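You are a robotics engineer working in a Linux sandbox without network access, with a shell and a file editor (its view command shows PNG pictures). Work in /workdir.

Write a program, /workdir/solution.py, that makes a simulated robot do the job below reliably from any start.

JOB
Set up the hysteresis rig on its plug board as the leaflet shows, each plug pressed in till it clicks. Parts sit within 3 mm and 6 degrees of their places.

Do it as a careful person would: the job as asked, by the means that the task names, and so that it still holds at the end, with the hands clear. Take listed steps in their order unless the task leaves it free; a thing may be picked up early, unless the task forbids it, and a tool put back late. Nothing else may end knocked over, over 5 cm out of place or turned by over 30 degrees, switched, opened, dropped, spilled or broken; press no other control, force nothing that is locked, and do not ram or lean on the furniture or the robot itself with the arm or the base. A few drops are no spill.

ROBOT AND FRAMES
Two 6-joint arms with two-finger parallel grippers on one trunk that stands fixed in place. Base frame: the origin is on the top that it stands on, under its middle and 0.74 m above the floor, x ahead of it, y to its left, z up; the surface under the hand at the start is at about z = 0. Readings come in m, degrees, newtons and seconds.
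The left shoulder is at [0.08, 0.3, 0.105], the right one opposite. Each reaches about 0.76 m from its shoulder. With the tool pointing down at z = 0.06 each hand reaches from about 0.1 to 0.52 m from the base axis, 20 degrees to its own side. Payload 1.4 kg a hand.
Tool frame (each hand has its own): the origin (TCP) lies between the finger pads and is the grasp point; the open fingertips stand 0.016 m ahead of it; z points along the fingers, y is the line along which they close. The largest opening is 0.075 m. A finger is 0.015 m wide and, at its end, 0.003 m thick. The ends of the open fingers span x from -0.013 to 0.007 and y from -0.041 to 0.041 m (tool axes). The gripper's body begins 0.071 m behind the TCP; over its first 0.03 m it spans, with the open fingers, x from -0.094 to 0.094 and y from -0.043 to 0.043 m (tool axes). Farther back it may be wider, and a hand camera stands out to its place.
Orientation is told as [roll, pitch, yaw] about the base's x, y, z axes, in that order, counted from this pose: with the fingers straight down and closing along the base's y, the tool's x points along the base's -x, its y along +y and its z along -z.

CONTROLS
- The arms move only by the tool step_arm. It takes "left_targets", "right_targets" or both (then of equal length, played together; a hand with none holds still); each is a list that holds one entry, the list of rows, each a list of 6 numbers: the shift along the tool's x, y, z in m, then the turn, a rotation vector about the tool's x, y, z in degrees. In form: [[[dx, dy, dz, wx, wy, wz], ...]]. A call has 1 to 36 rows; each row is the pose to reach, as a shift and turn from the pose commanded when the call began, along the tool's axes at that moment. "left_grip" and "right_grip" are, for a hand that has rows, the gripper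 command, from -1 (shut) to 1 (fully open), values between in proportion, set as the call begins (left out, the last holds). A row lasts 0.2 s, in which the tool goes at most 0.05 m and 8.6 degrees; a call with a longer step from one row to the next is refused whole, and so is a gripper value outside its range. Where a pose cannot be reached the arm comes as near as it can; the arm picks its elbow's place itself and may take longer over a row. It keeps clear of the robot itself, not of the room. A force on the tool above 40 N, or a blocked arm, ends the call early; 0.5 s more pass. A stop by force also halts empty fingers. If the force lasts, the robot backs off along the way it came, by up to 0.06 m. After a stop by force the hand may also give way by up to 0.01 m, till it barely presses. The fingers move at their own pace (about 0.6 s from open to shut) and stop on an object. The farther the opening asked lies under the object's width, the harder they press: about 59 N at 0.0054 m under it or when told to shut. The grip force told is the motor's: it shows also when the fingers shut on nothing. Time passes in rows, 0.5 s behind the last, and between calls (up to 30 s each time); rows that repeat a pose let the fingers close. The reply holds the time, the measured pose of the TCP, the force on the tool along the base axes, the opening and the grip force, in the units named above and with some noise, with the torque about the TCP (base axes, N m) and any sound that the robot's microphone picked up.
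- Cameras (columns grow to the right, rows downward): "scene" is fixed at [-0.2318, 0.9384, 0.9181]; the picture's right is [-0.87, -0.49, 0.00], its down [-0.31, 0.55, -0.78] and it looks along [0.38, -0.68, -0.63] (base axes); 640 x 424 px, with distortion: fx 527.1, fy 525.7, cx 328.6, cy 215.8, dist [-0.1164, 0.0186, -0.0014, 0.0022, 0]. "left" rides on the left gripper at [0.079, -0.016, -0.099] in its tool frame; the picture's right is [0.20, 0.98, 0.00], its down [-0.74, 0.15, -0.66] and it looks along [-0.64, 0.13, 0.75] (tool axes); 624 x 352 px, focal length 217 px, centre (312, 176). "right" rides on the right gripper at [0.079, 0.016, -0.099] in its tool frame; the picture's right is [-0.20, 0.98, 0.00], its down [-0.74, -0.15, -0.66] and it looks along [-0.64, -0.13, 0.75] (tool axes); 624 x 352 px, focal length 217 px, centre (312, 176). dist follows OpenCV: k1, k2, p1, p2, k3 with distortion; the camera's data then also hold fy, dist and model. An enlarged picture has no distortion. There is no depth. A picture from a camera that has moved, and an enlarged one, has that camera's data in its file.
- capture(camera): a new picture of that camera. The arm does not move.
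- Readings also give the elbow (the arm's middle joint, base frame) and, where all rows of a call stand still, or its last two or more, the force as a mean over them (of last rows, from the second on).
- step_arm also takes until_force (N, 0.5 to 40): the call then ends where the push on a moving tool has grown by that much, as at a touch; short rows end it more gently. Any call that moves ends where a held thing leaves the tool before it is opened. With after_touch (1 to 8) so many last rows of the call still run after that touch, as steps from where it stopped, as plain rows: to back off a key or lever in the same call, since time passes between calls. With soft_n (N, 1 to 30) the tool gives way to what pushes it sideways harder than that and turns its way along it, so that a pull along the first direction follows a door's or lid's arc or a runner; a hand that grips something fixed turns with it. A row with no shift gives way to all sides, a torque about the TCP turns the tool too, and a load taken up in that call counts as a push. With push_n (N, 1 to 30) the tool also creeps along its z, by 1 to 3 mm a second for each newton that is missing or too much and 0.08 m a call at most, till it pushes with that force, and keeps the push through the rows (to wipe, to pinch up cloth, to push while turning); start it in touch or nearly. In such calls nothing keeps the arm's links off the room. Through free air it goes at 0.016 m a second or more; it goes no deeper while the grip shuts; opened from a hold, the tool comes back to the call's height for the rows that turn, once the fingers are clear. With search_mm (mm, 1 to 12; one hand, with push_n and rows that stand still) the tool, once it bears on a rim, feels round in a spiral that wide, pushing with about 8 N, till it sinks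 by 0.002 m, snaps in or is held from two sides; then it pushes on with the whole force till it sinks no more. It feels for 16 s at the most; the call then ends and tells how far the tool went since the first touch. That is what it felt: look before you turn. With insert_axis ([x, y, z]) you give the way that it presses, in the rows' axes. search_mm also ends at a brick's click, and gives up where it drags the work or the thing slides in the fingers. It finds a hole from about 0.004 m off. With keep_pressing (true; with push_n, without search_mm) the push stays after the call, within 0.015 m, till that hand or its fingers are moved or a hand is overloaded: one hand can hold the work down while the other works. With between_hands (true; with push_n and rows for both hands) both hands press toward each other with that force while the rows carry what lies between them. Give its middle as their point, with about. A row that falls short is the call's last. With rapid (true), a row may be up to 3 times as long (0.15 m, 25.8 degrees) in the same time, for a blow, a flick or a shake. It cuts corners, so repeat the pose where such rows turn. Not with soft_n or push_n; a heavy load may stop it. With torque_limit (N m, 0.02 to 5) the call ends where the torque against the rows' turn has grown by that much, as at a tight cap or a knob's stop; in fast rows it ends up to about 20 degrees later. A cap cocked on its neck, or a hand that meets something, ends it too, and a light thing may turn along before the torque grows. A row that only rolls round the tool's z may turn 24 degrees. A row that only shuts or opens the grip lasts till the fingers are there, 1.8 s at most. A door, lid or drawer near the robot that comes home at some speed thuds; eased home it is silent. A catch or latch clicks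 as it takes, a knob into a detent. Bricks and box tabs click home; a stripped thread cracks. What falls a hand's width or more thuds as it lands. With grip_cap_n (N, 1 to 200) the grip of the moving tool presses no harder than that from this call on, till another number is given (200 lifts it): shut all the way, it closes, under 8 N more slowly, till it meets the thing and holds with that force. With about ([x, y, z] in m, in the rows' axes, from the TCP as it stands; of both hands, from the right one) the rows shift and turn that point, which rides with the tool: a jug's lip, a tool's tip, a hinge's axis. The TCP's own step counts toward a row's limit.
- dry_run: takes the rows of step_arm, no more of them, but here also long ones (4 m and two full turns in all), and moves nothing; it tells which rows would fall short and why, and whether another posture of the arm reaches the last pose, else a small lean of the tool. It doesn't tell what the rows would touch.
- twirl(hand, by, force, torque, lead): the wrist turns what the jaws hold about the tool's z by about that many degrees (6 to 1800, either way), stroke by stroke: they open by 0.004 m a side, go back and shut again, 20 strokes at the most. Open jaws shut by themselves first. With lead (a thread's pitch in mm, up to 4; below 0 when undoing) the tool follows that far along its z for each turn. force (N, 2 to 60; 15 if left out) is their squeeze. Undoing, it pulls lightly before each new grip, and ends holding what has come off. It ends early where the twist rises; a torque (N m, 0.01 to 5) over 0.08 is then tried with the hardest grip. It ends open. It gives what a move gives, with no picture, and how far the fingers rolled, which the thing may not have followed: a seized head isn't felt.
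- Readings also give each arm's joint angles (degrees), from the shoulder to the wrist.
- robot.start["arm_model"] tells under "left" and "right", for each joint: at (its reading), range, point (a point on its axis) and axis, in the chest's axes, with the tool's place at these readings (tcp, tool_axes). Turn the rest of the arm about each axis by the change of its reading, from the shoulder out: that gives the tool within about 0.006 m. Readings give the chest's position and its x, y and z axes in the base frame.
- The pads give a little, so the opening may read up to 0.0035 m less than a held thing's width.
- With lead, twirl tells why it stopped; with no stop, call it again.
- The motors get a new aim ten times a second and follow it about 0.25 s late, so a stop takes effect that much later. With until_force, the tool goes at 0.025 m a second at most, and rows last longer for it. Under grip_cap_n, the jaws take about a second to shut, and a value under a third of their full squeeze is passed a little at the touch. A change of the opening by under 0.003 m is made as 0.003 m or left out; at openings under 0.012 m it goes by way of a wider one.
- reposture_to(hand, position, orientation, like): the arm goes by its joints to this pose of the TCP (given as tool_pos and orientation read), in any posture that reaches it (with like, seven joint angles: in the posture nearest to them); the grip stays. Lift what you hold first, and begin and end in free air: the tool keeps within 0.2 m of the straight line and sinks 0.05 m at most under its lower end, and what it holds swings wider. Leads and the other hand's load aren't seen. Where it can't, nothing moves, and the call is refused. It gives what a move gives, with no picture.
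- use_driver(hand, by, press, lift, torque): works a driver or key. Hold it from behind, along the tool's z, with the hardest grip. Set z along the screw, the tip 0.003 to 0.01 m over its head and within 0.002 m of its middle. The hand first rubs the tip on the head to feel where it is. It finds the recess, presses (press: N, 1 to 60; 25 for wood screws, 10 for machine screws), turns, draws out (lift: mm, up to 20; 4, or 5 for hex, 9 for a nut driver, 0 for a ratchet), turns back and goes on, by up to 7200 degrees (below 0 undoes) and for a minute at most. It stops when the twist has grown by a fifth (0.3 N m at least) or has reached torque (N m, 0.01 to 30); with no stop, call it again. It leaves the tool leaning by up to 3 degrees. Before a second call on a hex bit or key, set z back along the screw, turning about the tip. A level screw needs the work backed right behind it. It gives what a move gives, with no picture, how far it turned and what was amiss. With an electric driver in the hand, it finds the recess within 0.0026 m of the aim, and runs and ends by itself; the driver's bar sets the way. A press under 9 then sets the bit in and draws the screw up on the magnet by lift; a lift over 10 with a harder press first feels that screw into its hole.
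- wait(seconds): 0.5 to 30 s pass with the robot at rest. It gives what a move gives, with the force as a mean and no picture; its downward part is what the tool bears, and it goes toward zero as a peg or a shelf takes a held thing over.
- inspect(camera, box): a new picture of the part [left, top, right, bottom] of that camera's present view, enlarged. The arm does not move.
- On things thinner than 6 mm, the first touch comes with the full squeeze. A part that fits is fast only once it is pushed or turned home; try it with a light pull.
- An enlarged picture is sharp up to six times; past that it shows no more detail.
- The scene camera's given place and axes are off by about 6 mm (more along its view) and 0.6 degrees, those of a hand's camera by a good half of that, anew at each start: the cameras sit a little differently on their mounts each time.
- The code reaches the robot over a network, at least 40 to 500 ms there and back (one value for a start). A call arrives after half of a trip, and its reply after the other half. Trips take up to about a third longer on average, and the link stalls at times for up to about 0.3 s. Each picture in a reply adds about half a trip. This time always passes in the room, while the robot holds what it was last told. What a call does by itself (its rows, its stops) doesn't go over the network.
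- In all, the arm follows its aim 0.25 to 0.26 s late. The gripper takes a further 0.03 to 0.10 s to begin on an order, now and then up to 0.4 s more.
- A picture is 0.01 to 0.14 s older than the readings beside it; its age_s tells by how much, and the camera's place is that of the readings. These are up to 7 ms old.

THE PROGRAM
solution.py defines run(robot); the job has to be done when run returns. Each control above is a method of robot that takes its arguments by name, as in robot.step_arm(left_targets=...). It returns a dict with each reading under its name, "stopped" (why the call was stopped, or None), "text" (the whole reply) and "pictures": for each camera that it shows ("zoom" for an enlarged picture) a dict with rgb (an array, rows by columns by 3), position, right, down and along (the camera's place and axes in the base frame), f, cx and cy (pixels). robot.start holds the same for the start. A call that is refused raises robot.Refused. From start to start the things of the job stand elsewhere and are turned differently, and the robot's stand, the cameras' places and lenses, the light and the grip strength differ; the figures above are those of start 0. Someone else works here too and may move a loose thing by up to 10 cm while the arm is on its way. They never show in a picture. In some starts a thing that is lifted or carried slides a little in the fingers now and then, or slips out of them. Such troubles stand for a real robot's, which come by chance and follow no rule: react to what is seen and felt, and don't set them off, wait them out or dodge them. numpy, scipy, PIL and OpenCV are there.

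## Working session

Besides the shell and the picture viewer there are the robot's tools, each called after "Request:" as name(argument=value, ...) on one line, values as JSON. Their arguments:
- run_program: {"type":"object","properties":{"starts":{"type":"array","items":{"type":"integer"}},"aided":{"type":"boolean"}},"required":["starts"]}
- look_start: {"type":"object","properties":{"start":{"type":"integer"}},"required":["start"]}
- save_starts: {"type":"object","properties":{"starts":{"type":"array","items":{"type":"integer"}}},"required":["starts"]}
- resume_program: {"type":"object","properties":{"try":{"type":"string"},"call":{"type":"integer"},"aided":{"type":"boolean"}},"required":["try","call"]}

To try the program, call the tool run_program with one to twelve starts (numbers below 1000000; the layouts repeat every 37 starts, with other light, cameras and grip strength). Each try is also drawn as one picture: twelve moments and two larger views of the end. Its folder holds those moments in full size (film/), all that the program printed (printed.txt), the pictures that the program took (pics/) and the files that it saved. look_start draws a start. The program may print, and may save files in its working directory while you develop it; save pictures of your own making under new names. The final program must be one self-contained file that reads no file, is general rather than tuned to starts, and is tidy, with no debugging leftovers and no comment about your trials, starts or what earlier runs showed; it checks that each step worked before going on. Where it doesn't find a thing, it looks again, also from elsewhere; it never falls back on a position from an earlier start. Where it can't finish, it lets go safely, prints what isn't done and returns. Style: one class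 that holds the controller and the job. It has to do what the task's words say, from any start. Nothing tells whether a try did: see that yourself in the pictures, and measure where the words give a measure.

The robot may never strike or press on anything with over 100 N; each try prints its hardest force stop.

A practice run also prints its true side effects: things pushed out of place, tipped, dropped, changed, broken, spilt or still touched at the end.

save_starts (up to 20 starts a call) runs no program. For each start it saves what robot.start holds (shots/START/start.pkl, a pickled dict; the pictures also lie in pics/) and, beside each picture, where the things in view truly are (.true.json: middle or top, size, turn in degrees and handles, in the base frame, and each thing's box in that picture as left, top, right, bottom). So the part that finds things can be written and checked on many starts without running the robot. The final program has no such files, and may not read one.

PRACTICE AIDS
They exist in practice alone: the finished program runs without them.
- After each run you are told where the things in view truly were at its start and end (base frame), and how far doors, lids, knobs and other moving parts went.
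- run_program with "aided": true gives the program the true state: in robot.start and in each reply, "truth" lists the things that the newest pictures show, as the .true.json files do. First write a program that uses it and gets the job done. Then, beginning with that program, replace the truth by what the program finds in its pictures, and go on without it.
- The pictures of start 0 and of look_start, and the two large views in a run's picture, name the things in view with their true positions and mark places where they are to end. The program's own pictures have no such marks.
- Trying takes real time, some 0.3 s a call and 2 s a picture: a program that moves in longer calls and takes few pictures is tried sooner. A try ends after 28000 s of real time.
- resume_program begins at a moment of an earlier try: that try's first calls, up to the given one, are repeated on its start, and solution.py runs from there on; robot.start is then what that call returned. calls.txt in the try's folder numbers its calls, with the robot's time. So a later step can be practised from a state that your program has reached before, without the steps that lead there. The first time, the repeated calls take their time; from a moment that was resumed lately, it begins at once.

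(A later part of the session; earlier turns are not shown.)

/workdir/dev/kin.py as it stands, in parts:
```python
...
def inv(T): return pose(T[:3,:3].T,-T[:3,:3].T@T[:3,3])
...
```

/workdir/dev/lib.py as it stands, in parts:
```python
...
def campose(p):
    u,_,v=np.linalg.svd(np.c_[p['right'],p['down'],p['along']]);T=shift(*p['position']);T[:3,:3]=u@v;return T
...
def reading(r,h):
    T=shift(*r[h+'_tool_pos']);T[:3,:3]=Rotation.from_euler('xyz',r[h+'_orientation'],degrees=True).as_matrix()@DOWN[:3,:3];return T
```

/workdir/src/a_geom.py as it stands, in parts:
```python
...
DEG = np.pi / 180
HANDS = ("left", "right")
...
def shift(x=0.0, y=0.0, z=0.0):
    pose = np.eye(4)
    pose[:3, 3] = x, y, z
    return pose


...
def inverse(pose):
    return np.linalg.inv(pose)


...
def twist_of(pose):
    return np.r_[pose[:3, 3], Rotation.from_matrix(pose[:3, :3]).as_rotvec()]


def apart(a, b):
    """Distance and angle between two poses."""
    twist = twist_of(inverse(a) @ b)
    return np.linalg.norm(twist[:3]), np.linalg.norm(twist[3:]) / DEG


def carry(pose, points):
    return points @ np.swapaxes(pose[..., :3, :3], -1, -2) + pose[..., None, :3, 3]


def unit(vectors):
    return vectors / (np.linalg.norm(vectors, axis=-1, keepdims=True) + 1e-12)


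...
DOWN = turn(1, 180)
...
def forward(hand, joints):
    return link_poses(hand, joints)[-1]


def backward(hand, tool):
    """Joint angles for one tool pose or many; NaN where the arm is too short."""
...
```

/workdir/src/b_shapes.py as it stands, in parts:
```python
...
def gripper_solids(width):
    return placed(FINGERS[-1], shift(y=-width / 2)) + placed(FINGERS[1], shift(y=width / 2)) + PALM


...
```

```bash
cd /workdir; cat src/c_vision.py; cat dev/lib.py; cat dev/build.sh; cat dev/x1.py; cat dev/e1.py
```

```text
# ---------------------------------------------------------------- fitting shapes to pictures

def project(view, points):
    """Pixels and depths of points given in the camera's frame."""
    depth = np.maximum(points[..., 2], 1e-3)
    return points[..., :2] / depth[..., None] * view.f + view.centre, depth


def sample(image, pixels):
    flat = pixels.reshape(-1, pixels.shape[-2], 2).astype(np.float32)
    values = cv2.remap(image, flat, None, cv2.INTER_LINEAR, borderMode=cv2.BORDER_REPLICATE)
    return values.reshape(pixels.shape[:-1] + image.shape[2:])


def in_picture(view, pixels, border=3):
    return (pixels > border).all(-1) & (pixels < np.array(view.image.shape[1::-1]) - 1 - border).all(-1)


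def features(view, shape, pose, obstacles):
    """The edges and marks of a shape that this view shows: points, directions, outward normals (shape's frame), kinds."""
    relative = inverse(view.pose) @ pose
    eye = inverse(relative)[:3, 3]
    point, along, a, b, radius = np.split(shape.edges, (3, 6, 9, 12), axis=1)
    sight = unit(eye - point)
    face_a, face_b = (sight * a).sum(1), (sight * b).sum(1)
    outline = face_a * face_b < 0
    normal = unit(np.cross(along, sight))
    normal *= np.sign((normal * (a + b)).sum(1, keepdims=True))
    point = point + radius * np.where(outline[:, None], normal, (a + b) / np.sqrt(2))
    keep = np.where(outline, True, np.minimum(face_a, face_b) > 0.15)
    marks = shape.marks[unit(eye - shape.marks[:, :3])[:, 2] > 0.3]
    found = Record(point=np.r_[point[keep], marks[:, :3]], along=np.r_[along[keep], marks[:, 3:6]],
                   normal=np.r_[normal[keep], np.cross(marks[:, 3:6], (0, 0, 1))],
                   kind=np.r_[np.where(outline, OUTLINE, CREASE)[keep], marks[:, 6]],
                   colour=np.r_[shape.colours[keep], [""] * len(marks)])
    pixels, depth = project(view, carry(relative, found.point))
    keep = in_picture(view, pixels) & (depth > 0.03)
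    beside = found.point + found.normal * 0.3 * MM * (found.kind == OUTLINE)[:, None]
    keep[keep] = ~hidden(eye, beside[keep], shape.solids, -0.1 * MM, 3 * MM * (radius.max() > 0))
    keep[keep] = ~hidden(view.pose[:3, 3], carry(pose, found.point[keep]), obstacles, 0.7 * MM, 4 * MM)
    return Record(**{name: values[keep] for name, values in vars(found).items()})


def match(view, found, relative, reach):
    """Looks for each feature within reach of where it should be: where it is, across which direction, and how clearly."""
    pixels, depth = project(view, carry(relative, found.point))
    tangent = unit(project(view, carry(relative, found.point + found.along * 0.1 * MM))[0] - pixels)
    across = tangent[:, ::-1] * (1, -1)
    outward = project(view, carry(relative, found.point + found.normal * 0.1 * MM))[0] - pixels
    across *= np.where((across * outward).sum(1) < 0, -1, 1)[:, None]
    span = max(2.0, reach * view.f / np.median(depth))
    step = max(0.6, span / 12)
    count = int(np.ceil(span / step))
    offsets = np.arange(-count - 4, count + 5) * step
    line = pixels[:, None] + offsets[:, None] * across[:, None]
    image = view.image if step < 1.5 else view.blurred
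    profile = sum(sample(image, line + k * max(step, 1) * tangent[:, None]) for k in (-1, 0, 1)) / 3
    grey = profile.mean(2)
    level = 2 * grey.mean(1, keepdims=True) + 0.25
    slope = (profile[:, 4:-2] - profile[:, 2:-4]) / level[..., None]
    kind = found.kind[:, None]
    response = np.where(kind == DARK_LINE, (np.minimum(grey[:, :-6], grey[:, 6:]) * 0.5 + (grey[:, :-6] + grey[:, 6:]) / 4
                                            - grey[:, 3:-3]) / level,
                        np.where(kind == DARK_INSIDE, slope.mean(2), np.sqrt((slope ** 2).mean(2))))
    strength = response[:, 1:-1] * ((response[:, 1:-1] >= response[:, :-2]) & (response[:, 1:-1] > response[:, 2:]))
    for colour in set(found.colour[found.kind == OUTLINE]) & set(view.colours):
        rows = (found.colour == colour) & (found.kind == OUTLINE)
        likeness = sample(view.colours[colour], line[rows])
        strength[rows] *= 0.3 + 0.7 * np.clip(likeness[:, :-8] - likeness[:, 8:], 0, 1)
    strength = np.maximum(strength, 0)
    best = (np.sqrt(strength) * np.exp(-0.5 * (offsets[4:-4] / span) ** 2)).argmax(1)
    rows = np.arange(len(best))
    low, peak, high = (response[rows, best + k] for k in range(3))
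    offset = offsets[4:-4][best] + step * np.clip((high - low) / (2 * (2 * peak - low - high) + 1e-9), -0.5, 0.5)
    clear = np.clip((strength[rows, best] - 0.008) / 0.03, 0, 1) * in_picture(view, pixels + offset[:, None] * across, 1)
    return Record(point=found.point, pixel=pixels + offset[:, None] * across, across=across, clear=clear,
                  weight=np.where(found.kind == CREASE, 0.4, 1.0))


def normal_equations(view, matches, relative, tolerance):
    """Information, gradient and share of agreeing matches for a small motion of the shape in its own frame."""
    camera = carry(relative, matches.point)
    pixels, depth = project(view, camera)
    scale = depth / view.f
    error = ((matches.pixel - pixels) * matches.across).sum(1) * scale
    push = np.c_[matches.across, -(matches.across * camera[:, :2]).sum(1) / depth] @ relative[:3, :3]
    jacobian = np.c_[push, np.cross(matches.point, push)]
    noise = np.hypot(0.15 * MM, 0.3 * scale)
    agree = matches.clear * np.maximum(0, 1 - (error / np.maximum(tolerance, 4 * noise)) ** 2) ** 2
    weight = agree * matches.weight / noise ** 2 * min(1, 40 / len(error))
    return (jacobian.T * weight) @ jacobian, jacobian.T @ (weight * error), agree @ matches.weight, matches.weight.sum()


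def fit(views, shape, pose, prior, reaches, obstacles=(), slack=None, anchor=None):
    """Moves a shape until its edges lie on those of the pictures.

    prior is the information about the anchor pose (the first pose if none is given), reaches are the search ranges
    of the rounds in millimetres, and slack is the information about each view's own pose.
    """
    anchor = pose if anchor is None else anchor
    information, agreeing, total, seen_from = np.zeros((6, 6)), 0, 0, None
    for reach in reaches:
        if seen_from is None or apart(seen_from, pose)[0] > 2 * MM or apart(seen_from, pose)[1] > 3:
            seen_from = pose
            shown = [(v, features(v, shape, pose, list(obstacles) + v.obstacles)) for v in views]
            shown = [(v, inverse(v.pose), found) for v, found in shown if len(found.point) > 5]
        matched = [(v, back, match(v, found, back @ pose, reach * MM)) for v, back, found in shown]
        for tolerance in (1.5, 0.9, 0.6):
            information, gradient, agreeing, total = np.zeros((6, 6)), np.zeros(6), 0, 0
            for view, back, matches in matched:
                h, g, good, count = normal_equations(view, matches, back @ pose, tolerance * reach * MM)
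                if slack is not None:
                    h, g = loosened(h, slack), g - h @ np.linalg.solve(h + slack, g)
                information, gradient, agreeing, total = information + h, gradient + g, agreeing + good, total + count
            pose = pose @ pose_of(np.linalg.solve(information + prior, gradient + prior @ twist_of(inverse(pose) @ anchor)))
    return Record(pose=pose, information=information, count=total, score=agreeing / (total + 5))


import sys,pickle,glob,time,os,json
for f in sorted(glob.glob('/workdir/src/[a-z]_*.py')): exec(compile(open(f).read(),f,'exec'))
np.set_printoptions(suppress=True,linewidth=170,precision=2)
def campose(p):
    u,_,v=np.linalg.svd(np.c_[p['right'],p['down'],p['along']]);T=shift(*p['position']);T[:3,:3]=u@v;return T
def mkview(p,pose=None,obst=()):
    im=p['rgb'].astype('f4')/255
    return Record(image=cv2.GaussianBlur(im,(0,0),.6),blurred=cv2.GaussianBlur(im,(0,0),1.8),f=p['f'],centre=np.array([p['cx'],p['cy']])-.5,pose=campose(p) if pose is None else pose,obstacles=list(obst),colours={})
def dd(A,B): return np.r_[(B[:3,3]-A[:3,3])*1000,Rotation.from_matrix(B[:3,:3]@A[:3,:3].T).as_rotvec()/DEG]
def draw(v,items,S=2,gamma=1,obst=(),pose=None):
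    im=cv2.resize((255*np.clip(v.image[...,::-1],0,1)**gamma).astype('u1'),None,fx=S,fy=S,interpolation=cv2.INTER_CUBIC)
    for sh,T in items:
        f=features(v,sh,T,list(obst)+v.obstacles);px,_=project(v,carry(inverse(v.pose)@T,f.point))
        for p,k in zip(px,f.kind): cv2.circle(im,tuple(np.round(((p+.5)*S-.5)*16).astype(int)),16,[(255,0,255),(255,255,0),(0,255,0),(0,0,255)][int(k)],-1,cv2.LINE_AA,4)
    return im
def mont(ims,cols,name=None):
    h=max(i.shape[0] for i in ims);w=max(i.shape[1] for i in ims)
    o=np.zeros(((len(ims)+cols-1)//cols*h,cols*w,3),np.uint8)
    for k,i in enumerate(ims): o[k//cols*h:k//cols*h+i.shape[0],k%cols*w:k%cols*w+i.shape[1]]=i
    if name: cv2.imwrite('/workdir/viz/'+name+'.png',o)
    return o
def tune(make,p,groups,rounds=2,steps=(-1.5,-1,-.6,-.3,0,.3,.6,1,1.5),tol=.35,prior=None,slack=None,only=None):
    """groups: list of [views,pose,obst]"""
    p=dict(p)
    def score(sh,refit):
        tot=0;n=0
        for g in groups:
            T=g[1]
            if refit: T=g[1]=fit(g[0],sh,T,stiffness(20,10) if prior is None else prior,(2,1,.7),g[2],slack).pose
            for v in g[0]:
                f=features(v,sh,T,g[2]+v.obstacles)
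                if len(f.point)<6: continue
                rel=inverse(v.pose)@T
                if slack is not None:
                    key=id(v),id(g)
                    if refit: cache[key]=fit([v],sh,T,slack,(1.5,1,.7),g[2]).pose
                    rel=inverse(v.pose)@cache.get(key,T)
                m=match(v,f,rel,1.2*MM);px,d=project(v,carry(rel,m.point));e=((m.pixel-px)*m.across).sum(1)*d/v.f/MM
                tot+=(m.clear*np.exp(-.5*(e/tol)**2)).sum();n+=len(e)
        return tot/n
    cache={}
    for r in range(rounds):
        score(make(**p),True)
        for k in (only or p):
            sc=[score(make(**{**p,k:p[k]+d}),False) if p[k]+d>=0 else 0 for d in steps];p[k]=round(p[k]+steps[int(np.argmax(sc))],2)
        print(p,round(max(sc),3))
    return p
def reading(r,h):
    T=shift(*r[h+'_tool_pos']);T[:3,:3]=Rotation.from_euler('xyz',r[h+'_orientation'],degrees=True).as_matrix()@DOWN[:3,:3];return T
#!/bin/bash
# usage: build.sh parts...
cd /workdir; cat "$@" > solution.py
def run(robot):
    x=X(robot); h='right'
    sp=np.array(robot.start['pictures']['scene']['position'])
    P=np.array([0.30,-0.30,0.13])
    x.goq('left',[20,0,95,80,0,0])
    def look(axis,sgn):
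        v=sp-P-[0,0,0.05];v/=np.linalg.norm(v);z=np.array([0,0,-1.]);z-=v*(z@v);z/=np.linalg.norm(z)
        R=np.c_[np.cross(sgn*v,z),sgn*v,z] if axis=='y' else np.c_[sgn*v,np.cross(z,sgn*v),z]
        return pose(R,P)
    for ax,sg,g in(('y',-1,1),('y',-1,-1),('x',1,1),('x',1,-1),('x',-1,-0.3)):
        T=look(ax,sg);x.go(h,T,right_grip=g,hold=5)
        x.zoom('scene',(T@[0,0,-0.03,1])[:3],4.5,tag=ax,hand=h);x.zoom('scene',(T@[0,0,-0.1,1])[:3],1.6,tag=ax,hand=h)
        x.cap(h)
    x.go(h,pose(R0,(0.3,-0.3,0.13)),right_grip=1)
    tr={t['name']:t for t in robot.start['truth']}
    for n in('ferrite core','red coil','ferrite yoke'):
        c=np.array(tr[n]['centre'])
        for d,yw,pt in(((-0.06,0.0),0,10),((-0.03,0.06),-50,10),((-0.03,-0.06),50,20)):
            T=pose(rz(yw)@ry(-pt)@R0,(c[0]+d[0],c[1]+d[1],0.115));x.go('left',T,hold=2);x.zoom('left',c,2.5,tag=n)
    x.save()
import pickle,time
class X:
    def __init__(s,robot):
        s.robot=robot; s.r=robot.start; s.log=[]
        s.C={h:reading(s.r,h) for h in('left','right')}
    def step(s,h,Ts,**k):
        for i in range(0,len(Ts),36):
            rows=[row(s.C[h],T) for T in Ts[i:i+36]]
            s.r=s.robot.step_arm(**{h+'_targets':[rows]},**k); s.C[h]=Ts[i:i+36][-1]
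            ex=[l for l in s.r['text'].split('\n') if 'reach' in l or 'sound' in l or 'heard' in l]
            if ex or s.r['stopped']: print('  !',s.r['stopped'],ex)
        return s.r
    def goq(s,h,q,hold=1,**k):
        q0=ik(s.C[h],h); q=np.array(q,float); n=int(np.ceil(np.abs(q-q0).sum()/7))+1
        return s.step(h,[fk(q0+(q-q0)*i/n,h) for i in range(1,n+1)]+[fk(q,h)]*hold,**k)
    def go(s,h,T,**k):
        q=ik(T,h); assert q is not None and (q>LO).all() and (q<HI).all(),q
        return s.goq(h,q,**k)
    def rec(s,tag,h,**k):
        s.log.append(dict(tag=tag,h=h,C=s.C[h].copy(),T=reading(s.r,h),q=joints(s.r,h),r={a:b for a,b in s.r.items() if a not in('text','pictures')},**k))
    def save(s): pickle.dump(s.log,open('log.pkl','wb'))
    def cam(s,h,T=None):
        p=s.robot.start['pictures'][h]; T0=reading(s.robot.start,h)
        M=inv(T0)@pose(np.c_[p['right'],p['down'],p['along']],p['position'])
        u,_,v=np.linalg.svd(M[:3,:3]); M[:3,:3]=u@v
        return (reading(s.r,h) if T is None else T)@M
    def zoom(s,h,P,k=3,tag='z',hand=None):
        p=s.robot.start['pictures'][h]
        Tc=s.cam(h) if h!='scene' else pose(np.c_[p['right'],p['down'],p['along']],p['position'])
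        c=inv(Tc)@np.r_[P,1]; H,W=p['rgb'].shape[:2]
        u=p['cx']+p['f']*c[0]/c[2]; v=p['cy']+p['f']*c[1]/c[2]
        w,hh=W/k/2,H/k/2; u=np.clip(u,w,W-w); v=np.clip(v,hh,H-hh)
        r=s.robot.inspect(camera=h,box=[int(u-w),int(v-hh),int(u+w),int(v+hh)])
        s.rec(tag,hand or h,pic=r['pictures']['zoom'],truth=r.get('truth')); return r
    def cap(s,h,tag='c'):
        r=s.robot.capture(camera=h); s.rec(tag,h,pic=r['pictures'][h],truth=r.get('truth')); return r
```

View /workdir/start0/pics/000_scene.png

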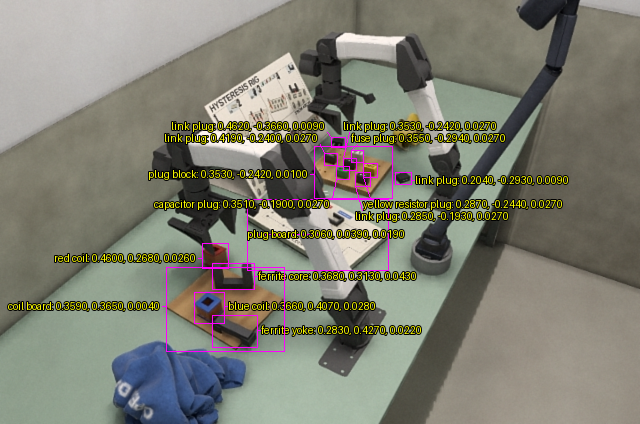

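```bash
cd /workdir; cat dev/t3.py dev/t6.py; cat shots/3/pics/000_scene.true.json | head -c 3500; ls runs/008_start3 runs/008_start3/pics | head -60; cat runs/008_start3/calls.txt | head -20
```

```text
exec(open('/workdir/dev/lib.py').read())
from scipy.optimize import least_squares
F=pickle.load(open('data/fac11.pkl','rb'))
Tb=shift(.375,.05,0)@turn(2,-90)
for e in F:
    e['q']=backward(e['h'],e['T']);e['tq']=gravity_torques(e['h'],e['q']);e['M']=inverse(e['T'])@e['cam'];e['dq']=backward(e['h'],e['C'])-e['q']
    Hc=loosened(e['H'],stiffness(.3,.05));e['S']=np.linalg.cholesky(Hc).T
for h in HANDS:
    d=[e for e in F if e['h']==h];M=sum(e['M'] for e in d)/len(d)
    for e in d: e['M']=M; e['q']=backward(h,e['cam']@inverse(M))
names=['base','off','cam','sag','play','fric','base2']
sig=dict(base=[5,5,5,2,2,2],off=[3]*6,cam=[5,5,5,.5,.5,.5],sag=[1]*6,play=[.5]*6,fric=[.5]*6,base2=[3,3,3,.5,.5,.5])
U=np.r_[[MM]*3,[DEG]*3]
def model(P,e):
    k=HANDS.index(e['h']);g=lambda n:P[n][k]
    q=e['q']+g('off')+g('sag')*e['tq']+g('play')*np.tanh(e['tq']/.03)+g('fric')*np.sign(e['dq'])
    return pose_of(P['base'][0]*U)@pose_of(g('base2')*U)@forward(e['h'],q)@e['M']@pose_of(g('cam')*U)
for use in (names[:3],names[:4],names[:5],names[:4]+['fric'],names[:4]+['base2']):
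    def unpack(x): 
        P={n:np.zeros((2,6)) for n in names}
        for i,n in enumerate(use):P[n]=x[12*i:12*i+12].reshape(2,6)*sig[n]
        return P
    def res(x):
        P=unpack(x);return np.r_[np.concatenate([e['S']@twist_of(inverse(e['Z'])@inverse(model(P,e))@Tb) for e in F]),x]
    s=least_squares(res,np.zeros(12*len(use)),max_nfev=8);P=unpack(s.x)
    E=np.array([dd(model(P,e)@inverse(e['M']),Tb@inverse(e['Z'])@inverse(e['M'])) for e in F])
    print(use,'chi',np.sqrt(np.mean(s.fun[:6*len(F)]**2)).round(2),'rms',np.sqrt((E**2).mean(0)))
    for n in use: print('   ',n,P[n][0],P[n][1] if n!='base' else '')
exec(open('/workdir/dev/lib.py').read())
d=pickle.load(open('shots/0/start.pkl','rb'));M=inverse(reading(d,'right'))@campose(d['pictures']['right'])
rng=np.random.default_rng(1)
Q=np.round(rng.uniform([-50,-50,30,0,-50,-110],[80,40,150,84,50,110],(150000,6)))
T=forward('right',Q);pts=np.concatenate([s.corners for s in gripper_solids(.02)+CAMERA['right']]+[np.array([[-.043+.1*np.cos(a),.1*np.sin(a),z] for a in np.arange(8)*np.pi/4 for z in(-.13,-.2)])])
ok=(T[:,2,3]>.125)&(T[:,2,2]<-.3)&(T[:,0,3]<.42)&(T[:,0,3]>.1);Q,T=Q[ok],T[ok];P=carry(T,pts)
ok=(P[...,2].min(1)>.115)&(P[...,1].max(1)<-.05)&((P[...,0]-.55*P[...,2]).max(1)<.385)&(P[...,0].min(1)>.08)&(np.hypot(P[...,0]-.06,P[...,1]+.3).min(1)>.12);Q,T=Q[ok][:9000],T[ok][:9000];print(len(Q))
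X,Y=np.meshgrid(np.arange(.1,.56,.03),np.arange(-.58,.12,.03));G=np.c_[X.ravel(),Y.ravel(),0*X.ravel()+.015]
C=T@M;c=carry(np.linalg.inv(C),G);u=c[...,:2]/c[...,2:]*216.6+[312,176]
ray=unit(C[:,None,:3,3]-G)
q=(c[...,2]>.1)*(u[...,0]>15)*(u[...,0]<609)*(u[...,1]>10)*(u[...,1]<160)*np.clip((ray[...,2]-.45)/.3,0,1)*np.clip((.5-c[...,2])/.22,0,1)
def val(S):
    w=q[S];n=w.sum(0);m=(w[...,None]*ray[S]).sum(0)/(n[:,None]+1e-6);sp=np.sqrt(np.maximum(0,1-(m**2).sum(1)))
    return ((1-np.exp(-n*.9))+.6*np.minimum(sp/.3,1)).mean()+.02*np.minimum(Q[S][:,3:].std(0)/[20,25,70],1).sum()
S=list(range(7))
for it in range(3):
    for k in range(7):
        cand=[S[k]]+list(rng.choice(len(Q),2500));S[k]=cand[int(np.argmax([val(S[:k]+[c]+S[k+1:]) for c in cand]))]
    print(val(S))
best=min(itertools.permutations(S),key=lambda p:np.abs(np.diff(np.r_[[[0,25,73,82,0,0]],Q[list(p)]],axis=0)).sum())
for i in best: print(Q[i].astype(int).tolist(),T[i,:3,3],C[i,:3,3])
print((q[S]>.3).sum(0).reshape(X.shape).T)
{"time_s": 0.0, "things": [{"name": "plug board", "centre": [0.358, -0.068, 0.019], "size": [0.33, 0.19, 0.038], "yaw": -94.0, "tilt": 0, "foot_top_z": [0.0, 0.038], "box": [280, 207, 414, 286]}, {"name": "ferrite core", "centre": [0.442, 0.164, 0.043], "size": [0.088, 0.02, 0.07], "yaw": -36.0, "tilt": 0, "foot_top_z": [0.008, 0.078], "box": [329, 174, 368, 208]}, {"name": "red coil", "centre": [0.356, 0.199, 0.028], "size": [0.043, 0.043, 0.04], "yaw": -92.0, "tilt": 0, "foot_top_z": [0.008, 0.048], "box": [297, 185, 319, 207]}, {"name": "blue coil", "centre": [0.461, 0.322, 0.026], "size": [0.043, 0.043, 0.04], "yaw": -101.0, "tilt": 13, "foot_top_z": [0.0, 0.052], "box": [330, 173, 348, 192]}, {"name": "ferrite yoke", "centre": [0.266, 0.221, 0.022], "size": [0.096, 0.028, 0.027], "yaw":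 -33.0, "tilt": 0, "foot_top_z": [0.008, 0.035], "box": [248, 191, 290, 208]}, {"name": "fuse plug", "centre": [0.355, -0.392, 0.027], "size": [0.018, 0.036, 0.042], "yaw": -90.0, "tilt": 0, "foot_top_z": [0.006, 0.048], "box": [382, 296, 413, 324]}, {"name": "yellow resistor plug", "centre": [0.289, -0.34, 0.027], "size": [0.018, 0.036, 0.042], "yaw": -90.0, "tilt": 0, "foot_top_z": [0.006, 0.048], "box": [324, 285, 353, 311]}, {"name": "orange resistor plug", "centre": [0.479, -0.43, 0.009], "size": [0.018, 0.036, 0.042], "yaw": 160.0, "tilt": 90, "foot_top_z": [0.0, 0.018], "box": [478, 316, 513, 343]}, {"name": "capacitor plug", "centre": [0.355, -0.288, 0.027], "size": [0.018, 0.036, 0.042], "yaw": -90.0, "tilt": 0, "foot_top_z": [0.006, 0.048], "box": [360, 266, 386, 290]}, {"name": "link plug", "centre": [0.289, -0.288, 0.027], "size": [0.018, 0.036, 0.042], "yaw": -90.0, "tilt": 0, "foot_top_z": [0.006, 0.048], "box": [316, 271, 343, 294]}, {"name": "link plug", "centre": [0.433, -0.458, 0.009], "size": [0.018, 0.036, 0.042], "yaw": 10.0, "tilt": 90, "foot_top_z": [0.0, 0.018], "box": [457, 334, 489, 361]}, {"name": "link plug", "centre": [0.355, -0.34, 0.027], "size": [0.018, 0.036, 0.042], "yaw": -90.0, "tilt": 0, "foot_top_z": [0.006, 0.048], "box": [370, 281, 398, 305]}, {"name": "link plug", "centre": [0.421, -0.34, 0.027], "size": [0.018, 0.036, 0.042], "yaw": -90.0, "tilt": 0, "foot_top_z": [0.006, 0.048], "box": [414, 276, 442, 301]}, {"name": "link plug", "centre": [0.495, -0.335, 0.009], "size": [0.018, 0.036, 0.042], "yaw": -116.0, "tilt": 90, "foot_top_z": [0.0, 0.018], "box": [456, 286, 487, 308]}, {"name": "plug block", "centre": [0.355, -0.34, 0.01], "size": [0.17, 0.21, 0.02], "yaw": -90.0, "tilt": 0, "foot_top_z": [0.0, 0.02], "box": [299, 271, 481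, 356]}, {"name": "coil board", "centre": [0.352, 0.242, 0.004], "size": [0.17, 0.21, 0.008], "yaw": -92.0, "tilt": 0, "foot_top_z": [0.0, 0.008], "box": [260, 189, 347, 215]}]}runs/008_start3:
calls.txt
film
film.png
log.pkl
pics
printed.txt
solution.py

runs/008_start3/pics:
000_left.json
000_left.png
000_right.json
000_right.png
000_scene.json
000_scene.png
004_zoom.json
004_zoom.png
005_zoom.json
005_zoom.png
006_right.json
006_right.png
008_zoom.json
008_zoom.png
009_zoom.json
009_zoom.png
010_right.json
010_right.png
013_zoom.json
013_zoom.png
014_zoom.json
014_zoom.png
015_right.json
015_right.png
017_zoom.json
017_zoom.png
018_zoom.json
018_zoom.png
019_right.json
019_right.png
022_zoom.json
022_zoom.png
023_zoom.json
023_zoom.png
024_right.json
024_right.png
028_zoom.json
028_zoom.png
031_zoom.json
031_zoom.png
034_zoom.json
034_zoom.png
037_zoom.json
037_zoom.png
039_zoom.json
039_zoom.png
042_zoom.json
042_zoom.png
045_zoom.json
045_zoom.png
1 3.2 s step_arm
2 7.5 s step_arm
3 7.6 s inspect
4 7.7 s inspect
5 7.8 s capture
6 10.2 s step_arm
7 10.2 s inspect
8 10.3 s inspect
9 10.4 s capture
10 15.2 s step_arm
11 15.2 s inspect
12 15.3 s inspect
13 15.4 s capture
14 18.0 s step_arm
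15 18.1 s inspect
16 18.1 s inspect
17 18.2 s capture
18 25.6 s step_arm
19 25.7 s inspect
20 25.8 s inspect
```

```bash
cd /workdir; cat > dev/t6.py <<'EOF'
exec(open('/workdir/dev/lib.py').read())
d=pickle.load(open('shots/0/start.pkl','rb'));M=inverse(reading(d,'right'))@campose(d['pictures']['right'])
rng=np.random.default_rng(int(sys.argv[1]))
Q=np.round(rng.uniform([-55,-60,30,-10,-55,-108],[85,45,160,82,55,108],(120000,6)))
T=forward('right',Q);pts=np.concatenate([s.corners for s in gripper_solids(.02)+CAMERA['right']]+[np.array([[-.043+.06*np.cos(a),.06*np.sin(a),z] for a in np.arange(8)*np.pi/4 for z in(-.13,-.2)])])
ok=(T[:,2,3]>.125)&(T[:,2,2]<-.3)&(T[:,0,3]<.45)&(T[:,0,3]>.1);Q,T=Q[ok],T[ok];P=carry(T,pts)
ok=(P[...,2].min(1)>.115)&(P[...,1].max(1)<.1)&((P[...,0]-.55*P[...,2]).max(1)<.38)&(np.hypot(P[...,0],P[...,1]).min(1)>.13)&(np.hypot(P[...,0]-.06,P[...,1]+.3).min(1)>.1);Q,T=Q[ok][:9000],T[ok][:9000];print(len(Q))
X,Y=np.meshgrid(np.arange(.13,.56,.03),np.arange(-.58,.1,.04));G=np.c_[X.ravel(),Y.ravel(),0*X.ravel()+.015]
C=T@M;c=carry(np.linalg.inv(C),G).astype('f4');u=c[...,:2]/c[...,2:]*216.6+[312,176]
ray=unit(C[:,None,:3,3]-G).astype('f4')
q=((c[...,2]>.1)*(u[...,0]>15)*(u[...,0]<609)*(u[...,1]>10)*(u[...,1]<165)*np.clip((ray[...,2]-.45)/.3,0,1)*np.clip((.55-c[...,2])/.25,0,1)).astype('f4')
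wt=np.where(G[:,1]>0,.5,1)
def val(S):
    w=q[S];n=w.sum(0);m=(w[...,None]*ray[S]).sum(0)/(n[:,None]+1e-6);sp=np.sqrt(np.maximum(0,1-(m**2).sum(1)))*(n>.1)
    return (wt*((1-np.exp(-n*1.1))+.6*np.minimum(sp/.3,1))).mean()+.03*np.minimum(Q[S][:,3:].std(0)/[20,28,70],1).sum()
N=9;S=list(range(N))
for it in range(4):
    for k in range(N):
        cand=[S[k]]+list(rng.choice(len(Q),3000));S[k]=cand[int(np.argmax([val(S[:k]+[c]+S[k+1:]) for c in cand]))]
print(val(S))
D=lambda a,b:np.abs(a-b).max()+.3*np.abs(a-b).sum()
A=np.r_[Q[S],[[0,25,73,82,0,0]],[[-40,-15,105,80,0,0]]];W=np.array([[D(a,b) for b in A] for a in A])
best=min(itertools.permutations(range(N)),key=lambda p:W[(N,)+p,p+(N+1,)].sum())
for i in best: print(Q[S[i]].astype(int).tolist(),T[S[i],:3,3],C[S[i],:3,3])
print((q[S]>.3).sum(0).reshape(X.shape).T)
print(forward('right',np.array([-40,-15,105,80,0,0]))[:3,3])
EOF
python dev/t6.py 1
```

```text
9000
1.4527631911401773
[0, 8, 107, 80, -39, -34] [ 0.28 -0.18  0.14] [ 0.26 -0.19  0.27]
[-37, 5, 88, 82, -45, -83] [ 0.39 -0.36  0.25] [ 0.38 -0.37  0.38]
[49, 1, 86, 79, 11, -87] [ 0.26 -0.05  0.2 ] [0.19 0.01 0.28]
[30, -31, 128, 25, 44, -93] [ 0.38 -0.21  0.24] [ 0.32 -0.1   0.27]
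[52, -13, 100, 77, -5, -32] [ 0.17 -0.09  0.2 ] [ 0.08 -0.13  0.28]
[42, -8, 102, 79, 20, 107] [ 0.33 -0.19  0.2 ] [ 0.35 -0.23  0.32]
[2, 13, 80, 74, 36, 99] [ 0.44 -0.42  0.23] [ 0.41 -0.43  0.36]
[-7, -16, 95, 77, 14, 78] [ 0.31 -0.41  0.25] [ 0.23 -0.45  0.35]
[-35, -9, 93, 80, -17, 7] [ 0.28 -0.4   0.21] [ 0.18 -0.36  0.28]
[[0 0 0 1 2 2 2 2 2 2 2 2 2 2 2 2 2]
 [2 2 1 2 2 2 2 2 3 3 3 3 4 3 2 2 2]
 [2 2 2 2 3 2 2 3 3 3 3 4 4 4 3 2 2]
 [2 2 2 3 3 2 2 3 4 2 3 4 4 4 3 2 2]
 [2 2 2 3 4 2 3 3 3 3 4 4 4 4 4 3 2]
 [2 2 2 3 4 2 3 3 3 4 4 4 4 4 4 3 3]
 [2 2 2 3 3 4 3 3 2 4 4 5 4 4 4 4 3]
 [2 2 3 3 3 2 3 2 3 2 4 4 5 4 4 4 3]
 [2 2 3 3 3 2 2 5 3 3 3 3 4 4 3 3 2]
 [2 3 3 3 3 2 3 5 4 3 4 3 3 4 3 3 2]
 [2 3 3 3 3 3 4 4 4 4 2 3 3 4 4 2 2]
 [2 3 3 3 4 3 4 3 3 4 3 3 3 3 4 3 2]
 [2 2 2 3 3 4 4 3 3 3 3 3 3 3 3 3 3]
 [2 2 2 2 3 4 4 3 3 3 3 3 2 2 2 3 3]
 [2 2 2 2 3 2 2 2 2 1 1 2 2 1 1 3 2]]
[ 0.21 -0.43  0.18]
```

```bash
cd /workdir; cat > dev/x2.py <<'EOF'
SURVEY = [(0, 8, 107, 80, -39, -34), (-37, 5, 88, 82, -45, -83), (49, 1, 86, 79, 11, -87), (30, -31, 128, 25, 44, -93),
          (52, -13, 100, 77, -5, -32), (42, -8, 102, 79, 20, 107), (2, 13, 80, 74, 36, 99), (-7, -16, 95, 77, 14, 78),
          (-35, -9, 93, 80, -17, 7)]
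PARK = (-40, -15, 105, 80, 0, 0)
import pickle
def mirrored(hand, joints):
    return np.array(joints, float) * (1 if hand == "right" else np.array([-1, 1, 1, 1, -1, -1]))
def told(r,h):
    T=shift(*r[h+'_tool_pos']);T[:3,:3]=Rotation.from_euler('xyz',r[h+'_orientation'],degrees=True).as_matrix()@DOWN[:3,:3];return T
def run(robot):
    r=robot.start;log=[]
    def go(h,q,**k):
        nonlocal r
        T0=told(r,h);q0=backward(h,T0)
        for n in range(1,80):
            P=forward(h,q0+np.linspace(0,1,n+1)[:,None]*(q-q0))
            if all(apart(a,b)[0]<.04 and apart(a,b)[1]<8 for a,b in zip(P,P[1:])): break
        rows=[(twist_of(inverse(T0)@p)/[1,1,1,DEG,DEG,DEG]).tolist() for p in list(P[1:])+[P[-1]]*k.pop('hold',1)]
        if len(rows)>36: go(h,(q+q0)/2,**k);return go(h,q,**k)
        r=robot.step_arm(**{h+'_targets':[rows]},**k)
        if r['stopped'] or 'reach' in r['text']: print(r['stopped'],q)
    def pic(h,box,tag):
        p=robot.inspect(camera=h,box=box)['pictures']['zoom'] if box else robot.capture(camera=h)['pictures'][h]
        log.append(dict(h=h,tag=tag,box=box,pic=p,T=told(r,h),width=r[h+'_grip_width']))
    for h in HANDS:
        go(h,mirrored(h,PARK))
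        pic(h,[156,130,468,306],'finger')
        go(h,mirrored(h,PARK),hold=4,**{h+'_grip':-.5})
        pic(h,[208,140,416,257],'finger')
    for h in HANDS:
        for q in SURVEY[::-1]:
            go(h,mirrored(h,q))
            for box in ([0,0,312,176],[312,0,624,176],None): pic(h,box,'survey')
        go(h,mirrored(h,PARK))
    pickle.dump(dict(start=robot.start,log=log),open('log.pkl','wb'))
EOF
dev/build.sh src/a_geom.py dev/x2.py; python - <<'EOF'
exec(open('/workdir/dev/lib.py').read())
exec(open('/workdir/dev/x2.py').read())
pts=np.concatenate([s.corners for s in gripper_solids(.075)+CAMERA['right']])
seq=[(0,25,73,82,0,0),PARK]+SURVEY[::-1]+[PARK]
for a,b in zip(seq,seq[1:]):
    q=np.array(a)+np.linspace(0,1,30)[:,None]*(np.array(b)-a);P=carry(forward('right',q),pts)
    print(P[...,2].min().round(3),(P[...,0]-.55*P[...,2]).max().round(3),np.hypot(P[...,0],P[...,1]).min().round(3))
EOF
```

```text
0.113 0.393 0.357
0.159 0.195 0.357
0.187 0.208 0.362
0.209 0.36 0.362
0.179 0.36 0.219
0.16 0.256 0.139
0.16 0.271 0.132
0.174 0.273 0.157
0.176 0.309 0.157
0.111 0.328 0.302
0.111 0.315 0.302
```

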